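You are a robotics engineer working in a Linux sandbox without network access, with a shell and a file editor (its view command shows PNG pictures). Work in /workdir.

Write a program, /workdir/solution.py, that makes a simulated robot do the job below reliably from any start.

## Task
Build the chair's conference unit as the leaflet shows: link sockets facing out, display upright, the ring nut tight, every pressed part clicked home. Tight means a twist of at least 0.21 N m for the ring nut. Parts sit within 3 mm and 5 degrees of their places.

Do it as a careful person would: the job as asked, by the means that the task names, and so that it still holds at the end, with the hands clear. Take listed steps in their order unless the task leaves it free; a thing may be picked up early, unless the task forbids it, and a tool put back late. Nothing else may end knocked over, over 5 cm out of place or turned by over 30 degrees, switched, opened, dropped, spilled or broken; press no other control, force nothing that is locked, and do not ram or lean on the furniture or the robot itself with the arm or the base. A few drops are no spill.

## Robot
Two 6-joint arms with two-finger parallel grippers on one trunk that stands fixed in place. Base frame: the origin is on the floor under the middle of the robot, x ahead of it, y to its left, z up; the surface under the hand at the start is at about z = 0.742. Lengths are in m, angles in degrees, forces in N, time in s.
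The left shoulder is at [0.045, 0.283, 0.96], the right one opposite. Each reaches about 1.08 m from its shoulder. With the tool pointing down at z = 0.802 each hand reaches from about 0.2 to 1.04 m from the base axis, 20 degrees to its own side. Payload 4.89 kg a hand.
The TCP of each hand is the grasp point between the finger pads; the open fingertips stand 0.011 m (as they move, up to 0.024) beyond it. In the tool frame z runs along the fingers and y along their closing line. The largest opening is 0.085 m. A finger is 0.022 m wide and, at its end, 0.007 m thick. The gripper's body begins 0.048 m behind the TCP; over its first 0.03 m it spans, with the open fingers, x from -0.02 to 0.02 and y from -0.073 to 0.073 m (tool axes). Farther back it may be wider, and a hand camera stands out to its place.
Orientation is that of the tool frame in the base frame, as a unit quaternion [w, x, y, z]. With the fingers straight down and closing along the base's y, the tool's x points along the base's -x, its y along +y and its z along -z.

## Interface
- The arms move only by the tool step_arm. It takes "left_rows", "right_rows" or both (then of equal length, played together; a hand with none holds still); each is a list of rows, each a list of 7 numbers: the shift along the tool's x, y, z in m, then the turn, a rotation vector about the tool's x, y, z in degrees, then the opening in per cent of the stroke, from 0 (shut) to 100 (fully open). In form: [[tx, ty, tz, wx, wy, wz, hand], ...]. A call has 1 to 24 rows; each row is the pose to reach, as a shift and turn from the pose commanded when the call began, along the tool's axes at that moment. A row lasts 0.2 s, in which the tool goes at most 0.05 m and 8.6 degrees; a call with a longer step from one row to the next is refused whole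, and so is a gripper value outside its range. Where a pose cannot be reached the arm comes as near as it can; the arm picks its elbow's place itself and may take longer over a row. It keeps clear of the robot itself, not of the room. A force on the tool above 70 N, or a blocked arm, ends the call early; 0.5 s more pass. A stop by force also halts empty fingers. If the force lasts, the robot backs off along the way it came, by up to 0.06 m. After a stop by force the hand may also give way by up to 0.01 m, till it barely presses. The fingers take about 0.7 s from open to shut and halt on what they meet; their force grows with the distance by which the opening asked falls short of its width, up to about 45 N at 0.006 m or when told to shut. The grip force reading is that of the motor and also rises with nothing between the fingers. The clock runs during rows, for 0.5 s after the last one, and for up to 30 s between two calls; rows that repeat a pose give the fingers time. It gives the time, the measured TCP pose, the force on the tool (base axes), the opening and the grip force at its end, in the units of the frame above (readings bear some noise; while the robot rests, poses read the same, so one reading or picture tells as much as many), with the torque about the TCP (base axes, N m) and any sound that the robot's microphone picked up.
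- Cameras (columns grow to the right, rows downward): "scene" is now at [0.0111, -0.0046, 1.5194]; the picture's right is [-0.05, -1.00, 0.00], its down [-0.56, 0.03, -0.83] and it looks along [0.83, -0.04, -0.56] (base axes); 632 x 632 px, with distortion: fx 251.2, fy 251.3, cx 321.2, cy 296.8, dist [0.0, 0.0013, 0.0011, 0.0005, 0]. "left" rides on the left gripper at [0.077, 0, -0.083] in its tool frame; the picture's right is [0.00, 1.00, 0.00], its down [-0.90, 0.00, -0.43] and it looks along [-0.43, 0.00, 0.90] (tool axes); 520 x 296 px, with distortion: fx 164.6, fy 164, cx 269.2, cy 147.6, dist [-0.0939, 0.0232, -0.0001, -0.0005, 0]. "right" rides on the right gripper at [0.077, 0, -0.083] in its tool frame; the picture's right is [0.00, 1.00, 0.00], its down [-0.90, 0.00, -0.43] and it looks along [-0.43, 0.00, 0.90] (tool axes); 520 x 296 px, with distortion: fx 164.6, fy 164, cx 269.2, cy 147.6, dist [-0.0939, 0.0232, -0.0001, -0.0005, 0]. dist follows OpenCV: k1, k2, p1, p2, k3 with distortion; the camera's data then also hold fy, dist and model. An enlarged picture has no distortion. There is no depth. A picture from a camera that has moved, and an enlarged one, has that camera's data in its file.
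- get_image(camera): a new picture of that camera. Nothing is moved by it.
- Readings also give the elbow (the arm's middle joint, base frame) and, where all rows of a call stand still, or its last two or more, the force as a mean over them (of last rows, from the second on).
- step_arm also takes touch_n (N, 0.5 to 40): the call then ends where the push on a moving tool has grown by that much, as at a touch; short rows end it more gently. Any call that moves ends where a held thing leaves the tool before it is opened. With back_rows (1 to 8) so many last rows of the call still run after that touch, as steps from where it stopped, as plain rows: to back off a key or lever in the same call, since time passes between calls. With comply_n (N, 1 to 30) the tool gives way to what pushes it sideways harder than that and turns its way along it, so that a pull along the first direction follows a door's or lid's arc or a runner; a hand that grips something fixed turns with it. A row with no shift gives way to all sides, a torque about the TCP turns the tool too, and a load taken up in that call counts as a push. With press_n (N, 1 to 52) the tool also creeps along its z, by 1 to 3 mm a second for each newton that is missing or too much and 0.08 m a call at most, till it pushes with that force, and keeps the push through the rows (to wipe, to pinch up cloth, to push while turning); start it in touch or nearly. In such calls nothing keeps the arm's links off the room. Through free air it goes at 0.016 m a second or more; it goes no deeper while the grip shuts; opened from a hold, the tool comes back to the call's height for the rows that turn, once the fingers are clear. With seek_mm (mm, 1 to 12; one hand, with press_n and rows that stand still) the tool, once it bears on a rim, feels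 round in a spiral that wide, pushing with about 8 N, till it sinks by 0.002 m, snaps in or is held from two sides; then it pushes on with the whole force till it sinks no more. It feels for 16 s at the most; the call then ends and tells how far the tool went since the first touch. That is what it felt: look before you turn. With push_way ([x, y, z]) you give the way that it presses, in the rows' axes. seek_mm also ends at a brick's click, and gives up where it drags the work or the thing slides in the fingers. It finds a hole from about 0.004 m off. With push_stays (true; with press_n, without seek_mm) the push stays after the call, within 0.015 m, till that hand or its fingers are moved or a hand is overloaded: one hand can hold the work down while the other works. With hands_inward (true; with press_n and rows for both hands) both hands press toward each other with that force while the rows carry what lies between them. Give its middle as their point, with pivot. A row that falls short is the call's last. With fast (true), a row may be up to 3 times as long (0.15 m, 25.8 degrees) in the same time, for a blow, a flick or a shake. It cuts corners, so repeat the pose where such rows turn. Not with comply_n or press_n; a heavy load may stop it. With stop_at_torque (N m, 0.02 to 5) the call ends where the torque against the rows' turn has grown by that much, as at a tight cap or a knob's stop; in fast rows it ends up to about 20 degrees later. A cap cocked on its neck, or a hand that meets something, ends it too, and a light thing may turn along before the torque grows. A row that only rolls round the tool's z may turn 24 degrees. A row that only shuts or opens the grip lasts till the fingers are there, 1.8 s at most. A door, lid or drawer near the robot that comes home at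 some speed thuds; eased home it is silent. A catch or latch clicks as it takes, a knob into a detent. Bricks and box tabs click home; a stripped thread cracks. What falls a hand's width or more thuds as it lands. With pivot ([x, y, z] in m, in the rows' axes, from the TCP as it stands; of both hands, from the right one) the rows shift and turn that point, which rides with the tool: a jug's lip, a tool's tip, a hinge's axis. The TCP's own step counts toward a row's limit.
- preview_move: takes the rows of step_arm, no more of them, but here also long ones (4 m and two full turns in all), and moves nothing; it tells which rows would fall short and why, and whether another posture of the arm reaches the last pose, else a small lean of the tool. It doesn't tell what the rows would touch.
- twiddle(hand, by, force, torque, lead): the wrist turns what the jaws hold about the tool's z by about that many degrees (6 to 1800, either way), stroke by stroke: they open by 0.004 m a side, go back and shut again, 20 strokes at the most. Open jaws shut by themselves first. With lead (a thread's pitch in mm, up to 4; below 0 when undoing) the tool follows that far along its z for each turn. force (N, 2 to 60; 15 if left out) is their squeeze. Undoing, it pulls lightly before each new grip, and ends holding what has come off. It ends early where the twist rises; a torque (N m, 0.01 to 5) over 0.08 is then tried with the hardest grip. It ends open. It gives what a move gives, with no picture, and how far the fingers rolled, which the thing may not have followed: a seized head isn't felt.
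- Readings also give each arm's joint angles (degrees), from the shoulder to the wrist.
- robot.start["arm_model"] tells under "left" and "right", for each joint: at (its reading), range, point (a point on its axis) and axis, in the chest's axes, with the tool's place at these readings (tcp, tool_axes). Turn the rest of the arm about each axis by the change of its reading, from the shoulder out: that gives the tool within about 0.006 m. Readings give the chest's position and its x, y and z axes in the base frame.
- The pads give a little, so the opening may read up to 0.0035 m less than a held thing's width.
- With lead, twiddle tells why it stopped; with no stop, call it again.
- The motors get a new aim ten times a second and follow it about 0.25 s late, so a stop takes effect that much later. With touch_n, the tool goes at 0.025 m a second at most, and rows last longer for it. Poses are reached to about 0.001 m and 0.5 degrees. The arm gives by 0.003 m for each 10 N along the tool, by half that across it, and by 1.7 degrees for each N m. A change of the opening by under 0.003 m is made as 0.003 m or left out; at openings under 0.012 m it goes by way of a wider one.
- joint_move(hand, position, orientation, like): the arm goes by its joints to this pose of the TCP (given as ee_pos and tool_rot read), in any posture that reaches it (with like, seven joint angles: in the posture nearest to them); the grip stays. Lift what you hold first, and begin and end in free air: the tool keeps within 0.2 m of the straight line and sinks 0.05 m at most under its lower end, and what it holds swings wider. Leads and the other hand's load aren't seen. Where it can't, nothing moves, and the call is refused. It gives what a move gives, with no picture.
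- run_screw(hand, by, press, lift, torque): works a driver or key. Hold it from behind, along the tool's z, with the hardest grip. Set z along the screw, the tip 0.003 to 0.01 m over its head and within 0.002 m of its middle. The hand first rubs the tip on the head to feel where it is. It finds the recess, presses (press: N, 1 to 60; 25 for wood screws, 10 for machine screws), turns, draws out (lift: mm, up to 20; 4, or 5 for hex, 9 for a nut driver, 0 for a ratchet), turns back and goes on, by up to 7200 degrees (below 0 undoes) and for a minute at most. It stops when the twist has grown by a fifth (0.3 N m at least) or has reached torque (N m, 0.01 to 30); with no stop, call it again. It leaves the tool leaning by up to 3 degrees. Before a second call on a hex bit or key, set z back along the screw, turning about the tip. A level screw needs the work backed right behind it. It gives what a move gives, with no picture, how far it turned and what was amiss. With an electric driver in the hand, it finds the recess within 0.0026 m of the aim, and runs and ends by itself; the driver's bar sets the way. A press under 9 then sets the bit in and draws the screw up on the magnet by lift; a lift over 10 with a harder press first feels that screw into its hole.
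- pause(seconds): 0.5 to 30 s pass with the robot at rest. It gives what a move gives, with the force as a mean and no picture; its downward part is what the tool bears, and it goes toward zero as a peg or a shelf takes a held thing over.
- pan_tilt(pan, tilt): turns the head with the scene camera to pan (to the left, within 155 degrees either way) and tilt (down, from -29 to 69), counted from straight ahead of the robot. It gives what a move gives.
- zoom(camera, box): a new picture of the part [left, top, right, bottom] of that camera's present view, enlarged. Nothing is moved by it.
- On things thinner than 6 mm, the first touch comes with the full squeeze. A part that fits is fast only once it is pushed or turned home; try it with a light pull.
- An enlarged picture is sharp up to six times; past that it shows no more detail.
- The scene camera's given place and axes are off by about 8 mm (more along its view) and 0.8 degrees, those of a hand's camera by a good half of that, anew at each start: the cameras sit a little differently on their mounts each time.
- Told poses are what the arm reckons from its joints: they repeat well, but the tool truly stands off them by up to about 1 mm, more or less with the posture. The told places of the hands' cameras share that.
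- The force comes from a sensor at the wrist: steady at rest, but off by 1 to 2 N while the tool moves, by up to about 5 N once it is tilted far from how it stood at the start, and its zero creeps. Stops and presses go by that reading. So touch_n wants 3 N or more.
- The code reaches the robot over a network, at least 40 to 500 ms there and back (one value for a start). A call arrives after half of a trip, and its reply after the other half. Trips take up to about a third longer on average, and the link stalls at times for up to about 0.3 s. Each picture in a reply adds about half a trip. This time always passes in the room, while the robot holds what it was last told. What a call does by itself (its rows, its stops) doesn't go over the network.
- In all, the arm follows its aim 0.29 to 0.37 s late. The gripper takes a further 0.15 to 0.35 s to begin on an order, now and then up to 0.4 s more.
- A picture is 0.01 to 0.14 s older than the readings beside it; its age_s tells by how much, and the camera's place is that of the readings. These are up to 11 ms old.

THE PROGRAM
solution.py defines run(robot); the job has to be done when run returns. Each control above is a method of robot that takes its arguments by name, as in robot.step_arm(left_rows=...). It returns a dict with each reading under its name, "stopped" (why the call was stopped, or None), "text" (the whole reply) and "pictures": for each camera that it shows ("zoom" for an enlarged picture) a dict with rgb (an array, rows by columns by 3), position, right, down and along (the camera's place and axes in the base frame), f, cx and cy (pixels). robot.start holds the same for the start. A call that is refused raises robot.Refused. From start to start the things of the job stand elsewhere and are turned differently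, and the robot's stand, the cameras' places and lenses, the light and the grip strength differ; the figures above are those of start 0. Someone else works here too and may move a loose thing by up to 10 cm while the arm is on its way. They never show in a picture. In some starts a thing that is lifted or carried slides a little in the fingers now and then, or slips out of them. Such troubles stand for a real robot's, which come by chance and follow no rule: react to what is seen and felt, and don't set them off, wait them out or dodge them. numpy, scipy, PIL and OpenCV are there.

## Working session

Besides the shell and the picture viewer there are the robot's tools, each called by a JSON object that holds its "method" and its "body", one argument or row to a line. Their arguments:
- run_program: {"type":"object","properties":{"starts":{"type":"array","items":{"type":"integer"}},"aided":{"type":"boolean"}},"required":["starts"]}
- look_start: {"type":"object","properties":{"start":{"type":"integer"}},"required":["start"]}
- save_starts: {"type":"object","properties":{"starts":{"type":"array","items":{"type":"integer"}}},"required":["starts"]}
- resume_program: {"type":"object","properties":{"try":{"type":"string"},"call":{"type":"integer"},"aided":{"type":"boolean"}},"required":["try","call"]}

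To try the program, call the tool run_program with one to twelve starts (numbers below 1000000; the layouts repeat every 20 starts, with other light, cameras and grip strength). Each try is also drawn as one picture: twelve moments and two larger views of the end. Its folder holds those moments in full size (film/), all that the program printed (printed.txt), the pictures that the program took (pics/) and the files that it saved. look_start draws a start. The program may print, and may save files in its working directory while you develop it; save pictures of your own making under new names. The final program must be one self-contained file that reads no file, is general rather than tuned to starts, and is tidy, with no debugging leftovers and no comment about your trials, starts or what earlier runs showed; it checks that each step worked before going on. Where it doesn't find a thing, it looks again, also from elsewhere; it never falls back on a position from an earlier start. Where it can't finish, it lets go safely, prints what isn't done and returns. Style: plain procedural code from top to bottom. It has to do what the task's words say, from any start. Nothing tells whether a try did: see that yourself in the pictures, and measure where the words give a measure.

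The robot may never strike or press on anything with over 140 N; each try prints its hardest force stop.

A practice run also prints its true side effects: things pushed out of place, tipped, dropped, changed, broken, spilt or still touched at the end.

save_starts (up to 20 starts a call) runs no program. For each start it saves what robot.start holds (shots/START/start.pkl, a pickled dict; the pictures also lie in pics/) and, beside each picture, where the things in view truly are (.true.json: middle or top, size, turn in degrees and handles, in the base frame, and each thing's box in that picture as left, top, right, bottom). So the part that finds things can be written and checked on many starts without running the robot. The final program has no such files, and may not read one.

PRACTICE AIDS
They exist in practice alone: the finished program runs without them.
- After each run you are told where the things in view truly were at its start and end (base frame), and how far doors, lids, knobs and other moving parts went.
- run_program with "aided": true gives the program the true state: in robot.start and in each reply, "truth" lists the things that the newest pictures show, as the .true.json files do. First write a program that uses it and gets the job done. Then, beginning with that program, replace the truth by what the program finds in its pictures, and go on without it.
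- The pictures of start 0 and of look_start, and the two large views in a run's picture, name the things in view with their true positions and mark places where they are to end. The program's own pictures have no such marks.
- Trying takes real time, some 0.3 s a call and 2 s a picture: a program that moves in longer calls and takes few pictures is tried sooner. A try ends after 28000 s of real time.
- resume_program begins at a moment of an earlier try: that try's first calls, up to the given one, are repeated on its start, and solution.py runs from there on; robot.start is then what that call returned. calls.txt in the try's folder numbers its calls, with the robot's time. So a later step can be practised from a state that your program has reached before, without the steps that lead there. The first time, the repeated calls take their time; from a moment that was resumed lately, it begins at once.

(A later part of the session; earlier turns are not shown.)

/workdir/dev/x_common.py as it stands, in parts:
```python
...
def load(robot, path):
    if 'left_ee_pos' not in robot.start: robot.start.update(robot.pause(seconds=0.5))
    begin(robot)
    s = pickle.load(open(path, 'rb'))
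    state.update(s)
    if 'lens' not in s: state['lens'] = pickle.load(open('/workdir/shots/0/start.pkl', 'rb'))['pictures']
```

View /workdir/pics/m.png

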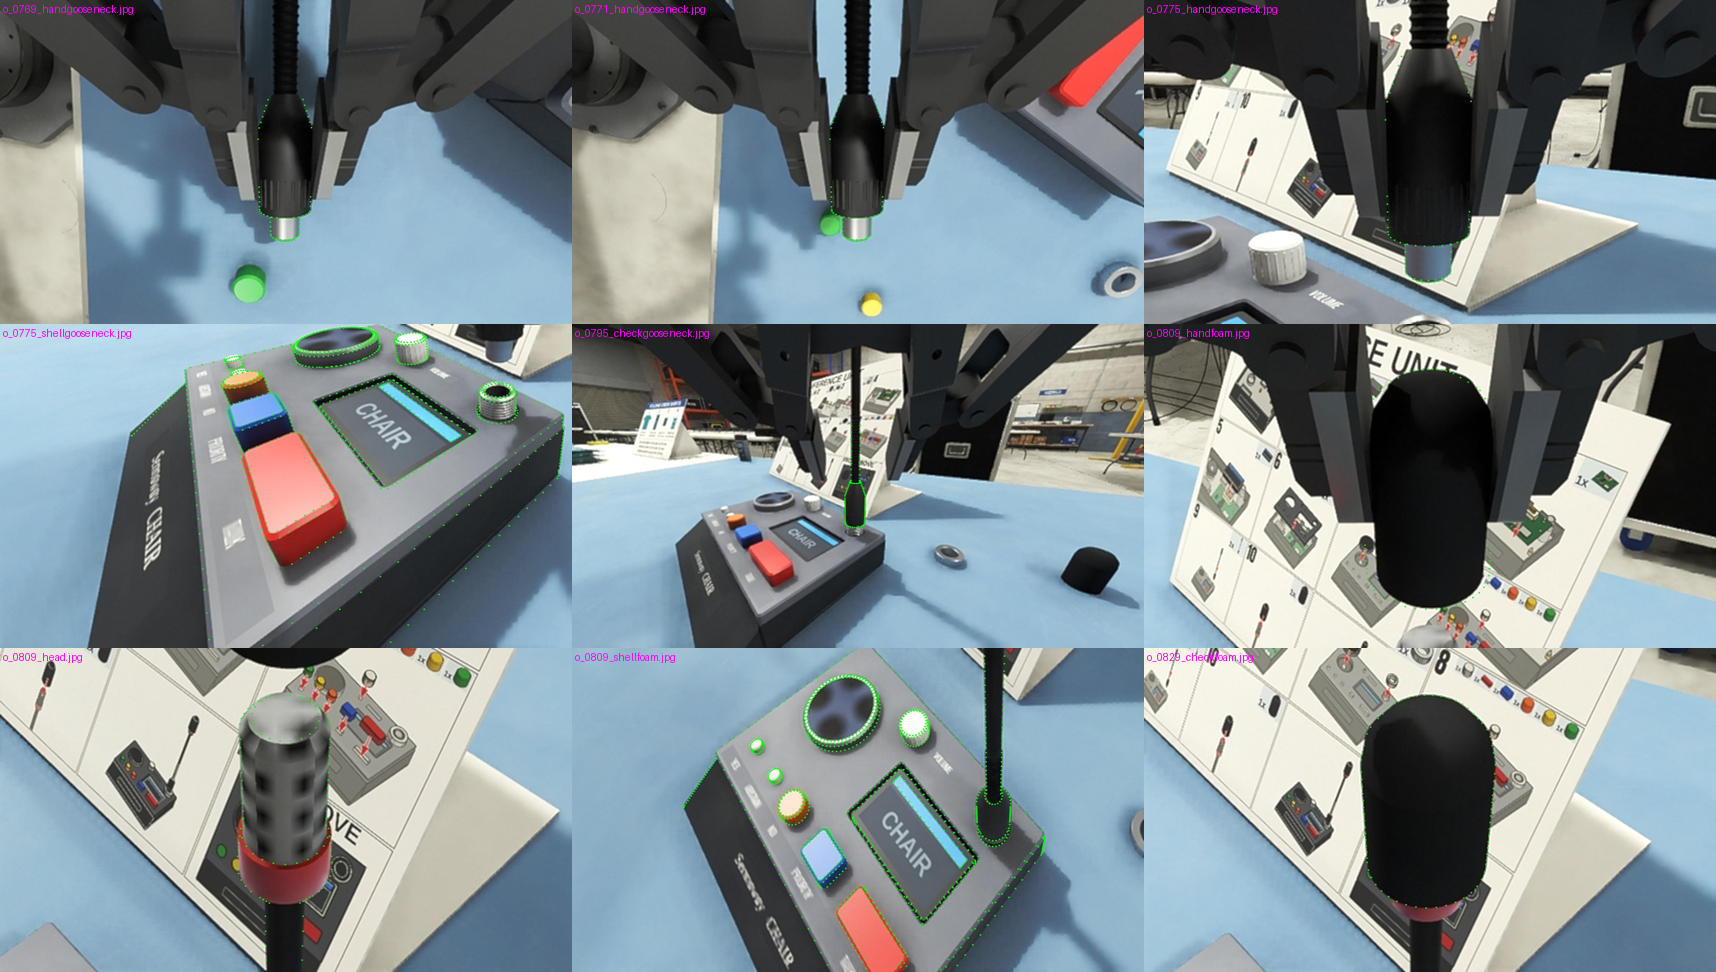

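```bash
cd /workdir; python3 - <<'E'
import json,pickle,numpy as np,collections
R=collections.defaultdict(list)
for s in range(20):
    t=json.load(open(f'shots/{s}/pics/000_scene.true.json'))
    st=pickle.load(open(f'shots/{s}/start.pkl','rb')); p=st['pictures']['scene']
    if s==0: print(list(t)[:3] if isinstance(t,dict) else t[0], list(p))
    t=t if isinstance(t,list) else t['things']
    for o in t: R[o['name']].append([*o['centre'][:2],o['yaw']])
    print(s,st['head pan, tilt'],p['position'],p['f'],p['dist'],st['left_ee_pos'],st['right_ee_pos'],R['unit shell'][-1])
for n,v in R.items(): v=np.array(v); print(n,len(v),v.min(0),v.max(0))
E
```

```text
['time_s', 'things'] ['position', 'right', 'down', 'along', 'f', 'cx', 'cy', 'fy', 'dist', 'model', 'age_s', 'rgb']
0 [-2.7, 34.1] [ 0.0111 -0.0046  1.5194] 251.2 [0.     0.0013 0.0011 0.0005 0.    ] [0.6349, 0.2222, 1.0349] [0.5395, -0.3814, 0.9943] [0.84, 0.028, -115.0]
1 [-1.8, 43.6] [ 0.0039 -0.0027  1.5038] 333.3 [0.     0.0013 0.0011 0.0005 0.    ] [0.5335, 0.1715, 1.0179] [0.6457, -0.3928, 1.0092] [0.866, 0.076, -102.0]
2 [6.4, 44.7] [0.0024 0.01   1.5021] 255.4 [0.     0.0013 0.0011 0.0005 0.    ] [0.6886, 0.3147, 0.991] [0.5033, -0.247, 1.0921] [0.833, 0.138, -101.0]
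3 [2.9, 48.3] [-7.0000e-04  4.3000e-03  1.4965e+00] 308.1 [0.     0.0013 0.0011 0.0005 0.    ] [0.6142, 0.1753, 1.0381] [0.679, -0.3759, 0.993] [0.85, 0.062, -99.0]
4 [-0.7, 45.9] [ 1.9000e-03 -1.1000e-03  1.5003e+00] 314.8 [0.     0.0013 0.0011 0.0005 0.    ] [0.5879, 0.2171, 0.9967] [0.5245, -0.1973, 1.0911] [0.856, 0.142, -83.0]
5 [6.9, 44.0] [0.003  0.0108 1.5032] 291.8 [0.     0.0013 0.0011 0.0005 0.    ] [0.5958, 0.2336, 0.996] [0.5675, -0.2907, 1.0424] [0.806, 0.095, -92.0]
6 [0.0, 43.7] [ 0.0039 -0.      1.5036] 267.0 [0.     0.0013 0.0011 0.0005 0.    ] [0.5899, 0.2336, 1.0356] [0.5836, -0.3399, 1.0351] [0.846, 0.057, -111.0]
7 [25.7, 38.8] [-1.4000e-03  4.0700e-02  1.5116e+00] 265.6 [0.     0.0013 0.0011 0.0005 0.    ] [0.514, 0.3798, 1.063] [0.5552, -0.0765, 1.0611] [0.825, 0.383, -82.0]
8 [1.6, 37.6] [0.0088 0.0027 1.5135] 314.4 [0.     0.0013 0.0011 0.0005 0.    ] [0.6962, 0.3208, 1.0037] [0.6572, -0.3416, 1.0472] [0.873, 0.092, -71.0]
9 [2.6, 48.0] [-3.000e-04  3.900e-03  1.497e+00] 314.2 [0.     0.0013 0.0011 0.0005 0.    ] [0.6404, 0.1511, 1.0526] [0.6933, -0.3103, 1.0123] [0.889, 0.032, -112.0]
10 [0.3, 42.8] [4.700e-03 5.000e-04 1.505e+00] 325.9 [0.     0.0013 0.0011 0.0005 0.    ] [0.6441, 0.1026, 0.9865] [0.6821, -0.3813, 1.0656] [0.845, -0.029, -106.0]
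11 [0.9, 33.8] [1.1400e-02 1.5000e-03 1.5199e+00] 326.0 [0.     0.0013 0.0011 0.0005 0.    ] [0.6202, 0.3128, 1.0412] [0.6776, -0.2525, 1.0482] [0.857, 0.104, -87.0]
12 [3.3, 45.7] [0.0019 0.0051 1.5005] 296.7 [0.     0.0013 0.0011 0.0005 0.    ] [0.5297, 0.1824, 1.0556] [0.5574, -0.3089, 0.999] [0.905, 0.116, -107.0]
13 [-0.5, 38.6] [ 8.2000e-03 -7.0000e-04  1.5119e+00] 345.5 [0.     0.0013 0.0011 0.0005 0.    ] [0.5367, 0.1619, 1.0345] [0.6415, -0.3778, 1.0671] [0.877, 0.046, -93.0]
14 [-3.1, 39.0] [ 0.0077 -0.0051  1.5112] 302.9 [0.     0.0013 0.0011 0.0005 0.    ] [0.5437, 0.136, 1.0325] [0.569, -0.4892, 0.9976] [0.874, -0.027, -104.0]
15 [12.5, 48.6] [-0.0028  0.0185  1.4962] 331.5 [0.     0.0013 0.0011 0.0005 0.    ] [0.5065, 0.2413, 1.0728] [0.5416, -0.1455, 1.0699] [0.865, 0.156, -91.0]
16 [-3.2, 44.9] [ 0.0027 -0.0049  1.5018] 258.8 [0.     0.0013 0.0011 0.0005 0.    ] [0.5493, 0.1113, 1.0039] [0.5216, -0.3181, 1.0814] [0.877, -0.016, -134.0]
17 [22.5, 44.9] [-0.0039  0.034   1.5018] 336.2 [0.     0.0013 0.0011 0.0005 0.    ] [0.6301, 0.497, 1.0015] [0.5583, -0.049, 1.0288] [0.747, 0.385, -79.0]
18 [12.2, 44.0] [0.0016 0.019  1.5032] 313.7 [0.     0.0013 0.0011 0.0005 0.    ] [0.5371, 0.3417, 0.9899] [0.5531, -0.091, 1.0638] [0.855, 0.229, -80.0]
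19 [-0.4, 39.2] [ 7.6000e-03 -6.0000e-04  1.5109e+00] 272.2 [0.     0.0013 0.0011 0.0005 0.    ] [0.5495, 0.1127, 0.9988] [0.6348, -0.3138, 1.0376] [0.886, 0.012, -88.0]
unit shell 20 [ 7.47e-01 -2.90e-02 -1.34e+02] [  0.905   0.385 -71.   ]
steel ballast 20 [   0.898   -0.276 -126.   ] [  0.983   0.219 -44.   ]
main board 20 [ 6.27e-01  1.05e-01 -1.17e+02] [  0.828   0.544 -49.   ]
link socket block 40 [   0.828   -0.435 -127.   ] [  1.015   0.169 -31.   ]
loudspeaker driver 20 [   0.91    -0.478 -132.   ] [ 1.036e+00 -2.000e-03 -7.100e+01]
top cover 20 [   0.746    0.186 -112.   ] [  1.037   0.672 -63.   ]
display module 20 [   0.514    0.268 -125.   ] [  0.92    0.654 -54.   ]
ring nut 20 [   0.76    -0.238 -141.   ] [  0.917   0.245 -51.   ]
speaker grille 20 [   0.714   -0.318 -126.   ] [  0.875   0.181 -54.   ]
green vote key 19 [   0.658   -0.228 -128.   ] [  0.89    0.243 -46.   ]
yellow vote key 20 [   0.638   -0.333 -115.   ] [  0.876   0.12  -61.   ]
orange vote key 19 [   0.708   -0.251 -127.   ] [  0.9     0.196 -58.   ]
blue priority key 20 [   0.627   -0.333 -126.   ] [  0.819   0.106 -47.   ]
red talk key 20 [   0.638   -0.474 -142.   ] [ 8.82e-01 -1.60e-02 -5.60e+01]
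volume knob 20 [   0.702   -0.369 -139.   ] [ 9.11e-01  3.80e-02 -5.40e+01]
short gooseneck 1 [7.10e-01 6.00e-02 1.05e+02] [7.10e-01 6.00e-02 1.05e+02]
foam windshield 1 [  0.861  -0.342 -82.   ] [  0.861  -0.342 -82.   ]
```

```bash
cd /workdir; ls; ls src dev runs; wc -l src/* dev/*
```

```text
__pycache__
dev
old
pics
runs
shots
solution.py
src
start0
dev:
base0.py
e1.py
geo.py
ik_test.py
lay.py
mk.sh
mont.py
off.py
reachall.py
rect.py
shellfit.pkl
t1.py
t10.py
t2.py
t3.py
t4.py
t5.py
t6.py
t7.py
t8.py
t9.py
x1.py
x2.py
x3.py
x4.py
x_common.py
x_ops.py

runs:
002_start0
003_start0
004_start0
005_start0
006_start0
007_start0
008_start0
009_start0
010_start0
011_start0

src:
a_head.py
b_shapes.py
c_model.py
d_arm.py
e_eye.py
f_calib.py
   68 src/a_head.py
   74 src/b_shapes.py
   92 src/c_model.py
   96 src/d_arm.py
  177 src/e_eye.py
   44 src/f_calib.py
   74 dev/base0.py
   35 dev/e1.py
  117 dev/geo.py
   10 dev/ik_test.py
   16 dev/lay.py
    2 dev/mk.sh
   13 dev/mont.py
   72 dev/off.py
   21 dev/reachall.py
   24 dev/rect.py
   39 dev/shellfit.pkl
   20 dev/t1.py
   15 dev/t10.py
   28 dev/t2.py
   10 dev/t3.py
   30 dev/t4.py
    8 dev/t5.py
   22 dev/t6.py
   20 dev/t7.py
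   10 dev/t8.py
   21 dev/t9.py
   18 dev/x1.py
   46 dev/x2.py
   45 dev/x3.py
   42 dev/x4.py
   42 dev/x_common.py
  105 dev/x_ops.py
 1456 total
```

```bash
cd /workdir; cat src/a_head.py src/b_shapes.py src/c_model.py
```

```text
"""Builds the chair's conference unit in the order of its leaflet.

Lengths are in mm, angles in degrees, poses are 4 x 4 matrices in the base frame.
A part's own frame has its origin under its middle, x to the unit's right, y to its rear, z up.
"""
import cv2
import numpy as np
from scipy.optimize import least_squares
from scipy.spatial.transform import Rotation

HANDS = ("left", "right")
UP = np.array([0.0, 0.0, 1.0])
state = {}


class Trouble(Exception):
    """A step did not work out."""


# ---------------------------------------------------------------- poses

def shift(x=0.0, y=0.0, z=0.0):
    pose = np.eye(4)
    pose[:3, 3] = x, y, z
    return pose


def turn(x=0.0, y=0.0, z=0.0):
    pose = np.eye(4)
    pose[:3, :3] = Rotation.from_rotvec([x, y, z], degrees=True).as_matrix()
    return pose


def twist(six):
    return shift(*six[:3]) @ turn(*six[3:])


def between(a, b):
    """Shift and turn that lead from pose a to pose b, along a's axes."""
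    step = np.linalg.inv(a) @ b
    return np.r_[step[:3, 3], Rotation.from_matrix(step[:3, :3]).as_rotvec(degrees=True)]


def carry(pose, points):
    return np.asarray(points, float) @ pose[:3, :3].T + pose[:3, 3]


def local(pose, points):
    return (np.asarray(points, float) - pose[:3, 3]) @ pose[:3, :3]


def yaw_of(pose):
    return np.degrees(np.arctan2(pose[1, 0], pose[0, 0]))


def lean_of(pose):
    return np.degrees(np.arccos(np.clip(pose[2, 2], -1, 1)))


def upright(x, y, yaw):
    return shift(x, y, state["table"]) @ turn(z=yaw)


def pointing(heading, pitch):
    """Tool axes with the fingers down, swung by pitch toward the heading; the camera is behind."""
    return turn(z=heading) @ turn(y=180 - pitch)


# ---------------------------------------------------------------- the parts

def box(x, y, wide, deep, corner=0.0):
    return x, y, wide, deep, corner


def disc(x, y, across):
    return x, y, across, across, across / 2


def shrunk(shape, by):
    x, y, wide, deep, corner = shape
    return x, y, wide - 2 * by, deep - 2 * by, max(corner - by, 0)


def loft(levels, holes=(), faint=()):
    """A solid through shapes at rising heights; at the faint heights no edge shows in pictures."""
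    return {"z": np.array([z for z, _ in levels], float), "shapes": np.array([shape for _, shape in levels], float),
            "shown": [z not in faint for z, _ in levels], "holes": holes}


def slab(low, high, shape, bevel=0.0, holes=(), faint=()):
    top = [(high - abs(bevel), shape), (high, shrunk(shape, bevel))] if bevel else [(high, shape)]
    return loft([(low, shape)] + top, holes, faint)


def turned(profile, holes=(), faint=()):
    return loft([(z, disc(0, 0, across)) for z, across in profile], holes, faint)


def frame(x, y, wide, deep, high):
    return slab(6, high, box(x, y, wide + 5.3, deep + 5.3), holes=[slab(6, high, box(x, y, wide, deep))])


SHAPES = {
    "shell": [loft([(0, box(0, -16.5, 200, 163)), (7, box(0, -17, 200, 164)), (33.6, box(0, 0, 200, 129.6))], faint=(7,),
                   holes=[slab(6, 33.6, box(0, 0, 192.2, 122.2)),
                          *[slab(12, 33.6, box(x, 63, 22, 6), faint=(12, 33.6)) for x in (-6, 32)]]),
              slab(6, 14, disc(-58, 16, 36.2), holes=[slab(6, 14, disc(-58, 16, 29), -1.4)]),
              frame(-52, -38, 51, 27, 11), frame(-6, 49.4, 23.1, 23.1, 12), frame(32, 49.4, 23.1, 23.1, 12),
              *[slab(6, 12.7, disc(x, y, 8.8)) for x, y in ((-2, 15), (58, 15), (82, -49), (-2, -49), (82, -8))],
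              slab(6, 34, disc(74, 44, 22)),
              slab(34, 53, disc(74, 44, 17.6), 1.2, [slab(35, 53, disc(74, 44, 12.4), faint=(35,))], faint=(34,))],
    "driver": [turned([(0, 27), (12, 27), (20, 45.8), (29, 45.8), (30.2, 43.6)], [turned([(23, 14), (30.2, 39)], faint=(30.2,))], faint=(12,))],
    "ballast": [loft([(0, box(0, 0, 46, 24, 0.5)), (1, box(0, 0, 48, 26, 1.5)), (21, box(0, 0, 48, 26, 1.5)),
                      (22, box(0, 0, 46, 24, 0.5))])],
    "socket": [slab(0, 20.3, box(0, 0, 21.7, 21.7)), slab(7.5, 20, box(0, 13.5, 17.8, 5))],
    "board": [slab(0, 2, box(0, 0, 100, 80, 2), 0, [slab(0, 2, disc(x, y, 6), faint=(0,)) for x, y in ((-42, -32), (42, 9))],
                   faint=(0,)),
              slab(2, 11.1, box(0, 21, 40, 18)), slab(11.1, 17.3, box(0, 21, 28, 6), 0.7),
              slab(2, 3, box(-8, -14, 17.4, 17.4), faint=(2,)), slab(2, 3, box(-34, -6, 8.4, 14.3), faint=(2,)),
              slab(2, 4.5, box(26, -22, 23.6, 17.4)),
              *[slab(2, 8, disc(x, y, 6)) for x, y in ((-30, 20), (-38, 14), (34, 30))]],
    "display": [slab(0, 14, box(0, 0, 76, 42, 2), 0.6), slab(14, 14.02, box(0, 14, 68, 6), faint=(14,))],
    "cover": [slab(5, 12, box(0, 0, 199.3, 129.5, 2), faint=(5,),
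                   holes=[slab(5, 12, shape, faint=(5,)) for shape in (disc(-58, 16, 50.2), box(40, 4, 79.2, 45.2, 1), disc(74, 44, 20))]),
              *[slab(12, 17.6, disc(x, -41, 7.8)) for x in (-80, -52, -24)],
              slab(12, 17.6, box(14, -41, 12.2, 7.2)), slab(12, 17.6, box(64, -41, 32, 7.2)),
              slab(12, 20.5, disc(-8, 46, 4.8))],
    "grille": [turned([(0, 48), (5, 48)], faint=(5,)), slab(5, 14, disc(0, 0, 54.7), 1.5), turned([(14, 48.6), (14.3, 48.6)], faint=(14,))],
    "nut": [slab(0, 10, disc(0, 0, 29.4), holes=[slab(0, 10, disc(0, 0, 19))])],
    "knob": [slab(0, 15, disc(0, 0, 20), 1.1)],
    "red key": [slab(0, 12, box(0, 0, 44, 18, 2), 1.2)],
    "blue key": [slab(0, 12, box(0, 0, 24, 18, 2), 1.2)],
    "orange key": [slab(0, 12, disc(0, 0, 16.9), 1.2)],
    "yellow key": [slab(0, 12, disc(0, 0, 16.9), 1.2)],
    "green key": [slab(0, 12, disc(0, 0, 16.9), 1.2)],
    "gooseneck": [turned([(0, 9.6), (1.1, 11.8), (12, 11.8)], faint=(12,)), turned([(12, 20.4), (42, 20), (56, 10)], faint=(42,)),
                  turned([(56, 8), (216, 7.6)], faint=(56,)), turned([(216, 9), (224, 18), (234, 16)], faint=(216, 224)),
                  turned([(234, 14.9), (260, 14.9), (262, 11)], faint=(234, 260))],
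    "foam": [turned([(0, 26), (29, 26), (34, 24), (38.2, 18.4), (41, 10), (42, 1)], faint=(29, 34, 38.2, 41, 42))],
}


# ---------------------------------------------------------------- outlines of solids

def outside(solid, points):
    """Signed distance from a solid's side wall, at each point's height."""
    x, y, wide, deep, corner = (np.interp(points[..., 2], solid["z"], column) if np.ptp(column) else column[0]
                                for column in solid["shapes"].T)
    dx = np.abs(points[..., 0] - x) - wide / 2 + corner
    dy = np.abs(points[..., 1] - y) - deep / 2 + corner
    return np.hypot(np.maximum(dx, 0), np.maximum(dy, 0)) + np.minimum(np.maximum(dx, dy), 0) - corner


def depth_in(solid, points):
    """How deep points lie inside a solid; below zero it is about their distance from it."""
    z = points[..., 2]
    depth = np.minimum(-outside(solid, points), np.minimum(solid["z"][-1] - z, z - solid["z"][0]))
    for hole in solid["holes"]:
        depth = np.minimum(depth, np.maximum(outside(hole, points), hole["z"][0] - z - 1))
    return depth


def border(z, shape, angles):
    """The points of a shape's border at which it faces in the given directions."""
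    x, y, wide, deep, corner = shape
    way = np.c_[np.cos(angles), np.sin(angles)]
    return np.c_[[x, y] + np.sign(way) * [wide / 2 - corner, deep / 2 - corner] + corner * way, np.full(len(way), z)]


def rim(z, shape):
    """Points and tangents along a shape's border."""
    x, y, wide, deep, corner = shape
    if max(wide, deep) < 2 * corner + 0.01:
        angles = np.linspace(0, 2 * np.pi, int(np.clip(1.5 * wide, 20, 60)), endpoint=False)
        return np.c_[border(z, shape, angles), -np.sin(angles), np.cos(angles), 0 * angles]
    found = []
    for nx, ny in ((1, 0), (0, 1), (-1, 0), (0, -1)):
        half = (deep if nx else wide) / 2 - corner - 0.7
        for along in np.linspace(-half, half, int(np.clip(3 * np.sqrt(abs(half)), 4, 30))):
            found.append([x + nx * wide / 2 - ny * along, y + ny * deep / 2 + nx * along, z, -ny, nx, 0])
    return np.array(found)


def flanks(solid, eye):
    """Points and tangents on the lines where a solid's side wall turns away from the eye."""
    angles = np.radians(np.arange(1, 360, 2))
    about = np.c_[-np.sin(angles), np.cos(angles), 0 * angles]
    borders = [border(z, shape, angles) for z, shape in zip(solid["z"], solid["shapes"])]
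    found, below = [], None
    for lower, upper, shown in zip(borders, borders[1:], solid["shown"]):
        facing = (np.cross(about, upper - lower) * (eye - lower)).sum(axis=1) > 0
        for i in np.flatnonzero(facing != np.roll(facing, 1)):
            length = np.linalg.norm(upper[i] - lower[i])
            way = (upper[i] - lower[i]) / length
            found += [[*(lower[i] + along * way), *way] for along in np.arange(1.5, length - 1, max(2, length / 30))]
        if below is not None and not shown:
            found += list(np.c_[lower, about][facing != below][2::5])
        below = facing
    return np.array(found).reshape(-1, 6)


def edges(solids, eye):
    """Points and tangents on the edges of the solids, hidden or not."""
    found = []
    for solid in solids:
        lines = np.vstack([flanks(solid, eye)] + [rim(z, shape) for piece in (solid, *solid["holes"]) for z, shape, shown
                                                  in zip(piece["z"], piece["shapes"], piece["shown"]) if shown])
        found.append(lines[depth_in(solid, lines[:, :3]) > -0.3])
    return np.vstack(found)


def in_sight(solids, points, eye):
    """Which points the eye sees past the solids, all in the solids' frame."""
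    ray = eye - points
    ray /= np.linalg.norm(ray, axis=1, keepdims=True)
    path = points[:, None] + np.r_[0.3:3:0.4, 3:20:1.0, 20:90:2.0][:, None] * ray[:, None]
    seen = np.ones(len(points), bool)
    for solid in solids:
        corners = hull_points([solid])
        near = np.nonzero(((path > corners.min(axis=0) - 1) & (path < corners.max(axis=0) + 1)).all(axis=2))
        seen[near[0][depth_in(solid, path[near]) > 0.04]] = False
    return seen


def hull_points(solids):
    angles = np.radians(np.arange(7.5, 360, 15))
    return np.vstack([border(z, shape, angles) for solid in solids for z, shape in zip(solid["z"], solid["shapes"])])


def moved(solids, x, y, z):
    return [dict(solid, z=solid["z"] + z, shapes=solid["shapes"] + [x, y, 0, 0, 0], holes=moved(solid["holes"], x, y, z))
            for solid in solids]
```

```bash
cd /workdir; cat src/d_arm.py src/e_eye.py src/f_calib.py
```

```text
# ---------------------------------------------------------------- the arms

STROKE = 85.0
CAMERA = np.array([[0, -0.9025, -0.4307, 77], [1, 0, 0, 0], [0, -0.4307, 0.9025, -83], [0, 0, 0, 1]])
ARM_SPAN = 808.0


def call(control, **arguments):
    reply = getattr(state["robot"], control)(**arguments)
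    state["last"].update(reply)
    return reply


def tool(hand):
    w, x, y, z = state["last"][hand + "_tool_rot"]
    pose = shift(*(1000 * np.array(state["last"][hand + "_ee_pos"])))
    pose[:3, :3] = Rotation.from_quat([x, y, z, w]).as_matrix()
    return pose


def gap(hand):
    return 1000 * state["last"][hand + "_gripper_width"]


def force(hand):
    return np.array(state["last"][hand + "_ft_force"])


def tip_length(opening):
    """How far the fingertips stand beyond the TCP: they swing forward as they close."""
    return np.sqrt(57.5 ** 2 - (opening / 2 - 5.6) ** 2) - 33.1


def posture(hand, pose):
    """Distance from shoulder to wrist, and the last joint's angle, with the tool at that pose."""
    side = 1 if hand == "left" else -1
    wrist = carry(pose, [0, 0, -242]) - state["shoulder"][hand]
    azimuth = np.arctan2(wrist[1], wrist[0]) + side * np.arcsin(min(1, 134 / np.hypot(wrist[0], wrist[1])))
    ahead = np.array([np.cos(azimuth), np.sin(azimuth), 0])
    link = np.cross(pose[:3, 2], np.cross(UP, ahead))
    link /= np.linalg.norm(link)
    wrist -= 100 * link
    roll = np.arctan2(np.cross(pose[:3, 0], link) @ pose[:3, 2], -link @ pose[:3, 0])
    return np.hypot(wrist @ ahead, wrist[2]), np.degrees(roll)


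def reaches(hand, *poses):
    for pose in poses:
        span, roll = posture(hand, pose)
        if not 300 < span < ARM_SPAN or abs(roll) > 150:
            return False
    return True


def play(hand, poses, **options):
    """Runs one row for each pose, and keeps track of the pose that is commanded."""
    percent = float(np.clip(100 * state["opening"][hand] / STROKE, 0, 100))
    steps = [between(state["aim"][hand], pose) / [1000, 1000, 1000, 1, 1, 1] for pose in poses]
    reply = call("step_arm", **{hand + "_rows": [step.tolist() + [percent] for step in steps]}, **options)
    state["aim"][hand] = tool(hand) if reply["stopped"] else poses[-1]
    return reply


def move(hand, *goals, pace=45.0, settle=0, **options):
    """Takes the tool through the goals in straight lines, pace mm a row."""
    path, here = [], state["aim"][hand]
    for goal in goals:
        step = between(here, goal)
        count = int(max(1, np.ceil(np.linalg.norm(step[:3]) / pace), np.ceil(np.linalg.norm(step[3:]) / 8)))
        path += [here @ twist(step * (k + 1) / count) for k in range(count)]
        here = goal
    path += [here] * settle
    for first in range(0, len(path), 24):
        reply = play(hand, path[first:first + 24], **options)
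        if reply["stopped"]:
            break
    return reply


def grip(hand, opening):
    state["opening"][hand] = opening
    play(hand, [state["aim"][hand]] * 2)
    return gap(hand)


def gripper_solids(opening):
    """Fingers, linkage, body and camera as slabs in the tool's frame."""
    tip, inner = tip_length(opening), opening / 2
    solids = [slab(-110, -48, box(0, 0, 76, 76, 30)), slab(-101, -65, box(77, 0, 40, 32))]
    for side in (-1, 1):
        solids += [slab(tip - 38, tip, box(0, side * (inner + 4), 22.5, 8)),
                   slab(tip - 45, tip - 18, box(0, side * (inner + 8), 28, 14)),
                   slab(tip - 100, tip - 38, box(0, side * (inner + 16), 40, 32))]
    return solids


# ---------------------------------------------------------------- pictures and fitting

def raw_pixels(hand, points):
    """Where points fall in a hand camera's whole, distorted picture."""
    lens = state["lens"][hand]
    seen = local(tool(hand) @ CAMERA @ state["mount"][hand], points)
    flat = seen[:, :2] / np.maximum(seen[:, 2:], 20)
    square = np.minimum((flat ** 2).sum(axis=1, keepdims=True), 4)
    return flat * (1 + lens["dist"][0] * square + lens["dist"][1] * square ** 2) * lens["f"] + [lens["cx"], lens["cy"]]


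def snap(hand, points, margin=1.15):
    """An enlarged picture from a hand's camera that just takes in the points."""
    size = np.array(state["lens"][hand]["rgb"].shape[1::-1], float)
    pixels = np.clip(raw_pixels(hand, points), 0, size)
    half = np.clip((np.ptp(pixels, axis=0) * margin / size).max(), 1 / 6, 1) * size / 2
    middle = np.clip((pixels.min(axis=0) + pixels.max(axis=0)) / 2, half, size - half)
    view = take(hand, np.r_[middle - half, middle + half])
    for solid in gripper_solids(gap(hand)):
        if solid["shapes"][0, 0] == 0:
            hide(view, carry(view["tool"], hull_points([solid])))
    return view


def take(camera, window):
    picture = state["robot"].zoom(camera=camera, box=[float(v) for v in window])["pictures"]["zoom"]
    told = shift(*(1000 * np.array(picture["position"])))
    told[:3, :3] = Rotation.from_matrix(np.c_[picture["right"], picture["down"], picture["along"]]).as_matrix()
    return {"camera": camera, "told": told, "tool": told @ np.linalg.inv(CAMERA), "f": picture["f"],
            "centre": np.array([picture["cx"], picture["cy"]]), "rgb": picture["rgb"],
            "smooth": cv2.GaussianBlur(picture["rgb"].astype(np.float32), (0, 0), 0.7),
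            "open": np.ones(picture["rgb"].shape[:2], np.uint8), "screens": []}


def eye(view):
    return view["told"] @ state["mount"][view["camera"]]


def project(view, points):
    seen = local(eye(view), points)
    return seen[..., :2] / np.maximum(seen[..., 2:], 5) * view["f"] + view["centre"]


def hide(view, points):
    """Marks the part of a picture that the convex hull of the points covers."""
    hull = cv2.convexHull(np.clip(project(view, points), -20000, 20000).astype(np.int32))
    cv2.fillConvexPoly(view["open"], hull, 0)


def pixel_values(image, pixels):
    """The image at the nearest pixels; zero outside it."""
    u, v = np.rint(pixels[..., 0]).astype(int), np.rint(pixels[..., 1]).astype(int)
    inside = (u >= 2) & (v >= 2) & (u < image.shape[1] - 2) & (v < image.shape[0] - 2)
    values = image[np.where(inside, v, 0), np.where(inside, u, 0)]
    values[~inside] = 0
    return values


def linearise(view, pose, points, tangents):
    """Pixels and normals of edge points, and how the pixels follow the part's and the camera's pose."""
    relative = np.linalg.inv(eye(view)) @ pose
    seen = carry(relative, points)
    depth = np.maximum(seen[:, 2], 5)
    lens = np.zeros((len(seen), 2, 3))
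    lens[:, 0, 0] = lens[:, 1, 1] = 1
    lens[:, :, 2] = -seen[:, :2] / depth[:, None]
    lens *= view["f"] / depth[:, None, None]
    in_part = lens @ relative[:3, :3]
    by_part = np.concatenate([in_part, np.radians(np.cross(points[:, None], in_part))], axis=2)
    by_camera = -np.concatenate([lens, np.radians(np.cross(seen[:, None], lens))], axis=2)
    along = np.einsum("nij,nj->ni", in_part, tangents)
    along /= np.linalg.norm(along, axis=1, keepdims=True) + 1e-9
    return seen[:, :2] / depth[:, None] * view["f"] + view["centre"], np.c_[along[:, 1], -along[:, 0]], by_part, by_camera


def visible_edges(solids, pose, view):
    """Points and tangents, in the solids' frame, on the edges that the picture can show."""
    camera = eye(view)[:3, 3]
    lines = edges(solids, local(pose, camera))
    lines = lines[pixel_values(view["open"], project(view, carry(pose, lines[:, :3]))) > 0]
    for screen, place in [(solids, pose)] + view["screens"]:
        lines = lines[in_sight(screen, local(place, carry(pose, lines[:, :3])), local(place, camera))]
    return lines[:, :3], lines[:, 3:]


def edge_maps(view, blur):
    """For eight directions, how plainly an edge runs near each pixel, between 0 and 1."""
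    blur = float(np.clip(round(blur), 1, 8))
    if ("edges", blur) not in view:
        dx, dy = (cv2.Sobel(view["smooth"], cv2.CV_32F, *axis, scale=1 / 8) for axis in ((1, 0), (0, 1)))
        strongest = (dx ** 2 + dy ** 2).argmax(axis=2)[..., None]
        dx, dy = (np.take_along_axis(d, strongest, axis=2)[..., 0] for d in (dx, dy))
        power = dx ** 2 + dy ** 2
        maps = []
        for angle in np.arange(8) * np.pi / 8:
            agree = ((dx * np.cos(angle) + dy * np.sin(angle)) ** 2 / (power + 1e-6)) ** 4
            plain = (agree * power / (power + 16)).astype(np.float32) * view["open"]
            maps.append(cv2.GaussianBlur(plain, (0, 0), blur * 0.7))
        view["edges", blur] = np.dstack(maps)
    return view["edges", blur]


def sweep(solids, pose, view, spans, step, yaws=(0,)):
    """Tries a grid of shifts along the part's axes, and the yaws; gives the pose whose edges match best."""
    axes = [np.arange(-(span // step), span // step + 1) * step for span in spans]
    grid = np.stack(np.meshgrid(*axes), axis=-1).reshape(-1, 3)
    best = (0.0, pose)
    for yaw in yaws:
        spun = pose @ turn(z=yaw)
        points, tangents = visible_edges(solids, spun, view)
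        if len(points) < 12:
            continue
        keep = np.linspace(0, len(points) - 1, min(len(points), 250)).astype(int)
        points, tangents = points[keep], tangents[keep]
        _, normals, by_part, _ = linearise(view, spun, points, tangents)
        maps = edge_maps(view, 0.6 * step * np.median(np.linalg.norm(by_part[:, :, :3], axis=(1, 2))) / 1.4)
        bins = np.rint(np.arctan2(normals[:, 1], normals[:, 0]) * 8 / np.pi).astype(int) % 8
        pixels = np.rint(project(view, carry(spun, points + grid[:, None]))).astype(int)
        u, v = np.clip(pixels[..., 0], 0, maps.shape[1] - 1), np.clip(pixels[..., 1], 0, maps.shape[0] - 1)
        scores = (maps[v, u, bins] * (u == pixels[..., 0]) * (v == pixels[..., 1])).mean(axis=1)
        if scores.max() > best[0]:
            best = (scores.max(), spun @ shift(*grid[scores.argmax()]))
    return best[1]


def nearest_edges(view, pixels, normals, reach):
    """Distance along each normal to the likeliest edge within reach, and that edge's contrast."""
    steps = np.arange(-reach - 1, reach + 1.01, 0.5)
    line = pixels[:, None] + steps[:, None] * normals[:, None]
    side = np.c_[-normals[:, 1], normals[:, 0]][:, None]
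    colours = sum(cv2.remap(view["smooth"], (line + k * side).astype(np.float32), None, cv2.INTER_LINEAR,
                            borderMode=cv2.BORDER_REPLICATE) for k in (-1.5, 0, 1.5)) / 3
    slope = np.linalg.norm(colours[:, 2:] - colours[:, :-2], axis=2)
    before, here, after, steps = slope[:, :-2], slope[:, 1:-1], slope[:, 2:], steps[2:-2]
    merit = np.where((here >= after) & (here > before), np.sqrt(here) * np.exp(-(steps / reach) ** 2), 0)
    row, best = np.arange(len(pixels)), merit.argmax(axis=1)
    before, here, after = before[row, best], here[row, best], after[row, best]
    distance = steps[best] + 0.25 * (before - after) / np.minimum(before - 2 * here + after, -1e-6)
    contrast = np.where(merit.max(axis=1) > 0, here, 0)
    return np.where(contrast > 3, distance, reach), np.where(contrast > 3, contrast, 0)


def fit(solids, pose, views, slack, reaches_px=(6, 4, 3, 2, 2)):
    """Refines a pose until the solids' edges lie on those in the pictures.

    slack tells how far each of the six freedoms may be expected to change. Gives the pose and
    the share of the edges that were found.
    """
    start, slack = pose, np.maximum(slack, 1e-4)
    seen = [(view, *visible_edges(solids, pose, view)) for view in views]
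    seen = [entry for entry in seen if len(entry[1]) >= 12]
    if not seen:
        return pose, 0.0
    for reach in reaches_px:
        rows, distances, contrasts = [], [], []
        for view, points, tangents in seen:
            pixels, normals, by_part, _ = linearise(view, pose, points, tangents)
            distance, contrast = nearest_edges(view, pixels, normals, reach)
            rows.append(np.einsum("ni,nij->nj", normals, by_part))
            distances.append(distance)
            contrasts.append(contrast)
        rows, distances, contrasts = np.vstack(rows), np.concatenate(distances), np.concatenate(contrasts)
        change = robust_step(rows, distances, contrasts, reach, between(start, pose), slack)
        pose = pose @ twist(change)
    return pose, float(np.mean((np.abs(distances - rows @ change) < 1.2) & (contrasts > 0)))


def robust_step(rows, distances, contrasts, reach, so_far, slack):
    """The least-squares change that heeds the slack and plays down stray edges."""
    change = np.zeros(rows.shape[1])
    for _ in range(6):
        weights = 0.2 * np.minimum(1, contrasts / 15) ** 2 / (1 + ((distances - rows @ change) / (0.3 * reach)) ** 2)
        change = np.linalg.solve(rows.T @ (rows * weights[:, None]) + np.diag(slack ** -2.0),
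                                 rows.T @ (weights * distances) - so_far / slack ** 2)
    return change


def azimuth_to(hand, point):
    way = point[:2] - state["shoulder"][hand][:2]
    return np.degrees(np.arctan2(way[1], way[0]))


def viewpoint(hand, target, heading, pitch, distance):
    """A tool pose from which the camera sees the target clear of the fingers, drawn in until it is reached."""
    pose = pointing(heading, pitch)
    pose[:3, 3] = target - carry(pose @ CAMERA, [0, -0.2 * distance, distance])
    inward = state["shoulder"][hand] - pose[:3, 3]
    inward = 5 * np.r_[inward[:2], 0] / np.linalg.norm(inward[:2])
    while posture(hand, pose)[0] > ARM_SPAN - 10:
        pose = shift(*inward) @ pose
    return pose


def calibrate(hand):
    """Finds how the camera sits on the hand, and the shell's pose, from views that must agree."""
    solids, shell = SHAPES["shell"], state["where"]["shell"]
    ahead = azimuth_to(hand, shell[:3, 3])
    sightings = []
    for heading, pitch, distance in ((0, 0, 250), (80, 0, 250), (0, 28, 270), (-80, 0, 250), (0, -18, 250)):
        move(hand, viewpoint(hand, shell[:3, 3], ahead + heading, pitch, distance), settle=2)
        view = snap(hand, carry(shell, hull_points(solids)))
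        pose = sweep(solids, shell, view, (21, 21, 12), 3, (-3, 0, 3))
        pose, share = fit(solids, pose, [view], [8, 8, 8, 2, 2, 3], (4, 3, 2, 2, 2))
        print('  cal', between(shell, pose), share)
        if share > 0.7:
            points, _ = visible_edges(solids, pose, view)
            sightings.append((view, points, project(view, carry(pose, points))))

    def misfit(x):
        state["mount"][hand] = twist(x[:6])
        pose = shell @ shift(*x[6:9]) @ turn(z=x[9])
        errors = [(project(view, carry(pose, points)) - pixels).ravel() * 3 / np.sqrt(len(points))
                  for view, points, pixels in sightings]
        return np.concatenate(errors + [x / [6, 6, 10, 0.6, 0.6, 0.6, 50, 50, 20, 20]])

    x = least_squares(misfit, np.zeros(10)).x
    r = misfit(x)
    state["where"]["shell"] = shell @ shift(*x[6:9]) @ turn(z=x[9])
    print('CAL', hand, x, 'rms px', np.sqrt((r[:-10] ** 2).sum() / 9 / len(sightings)), state["where"]["shell"][:3, 3], yaw_of(state["where"]["shell"]))
```

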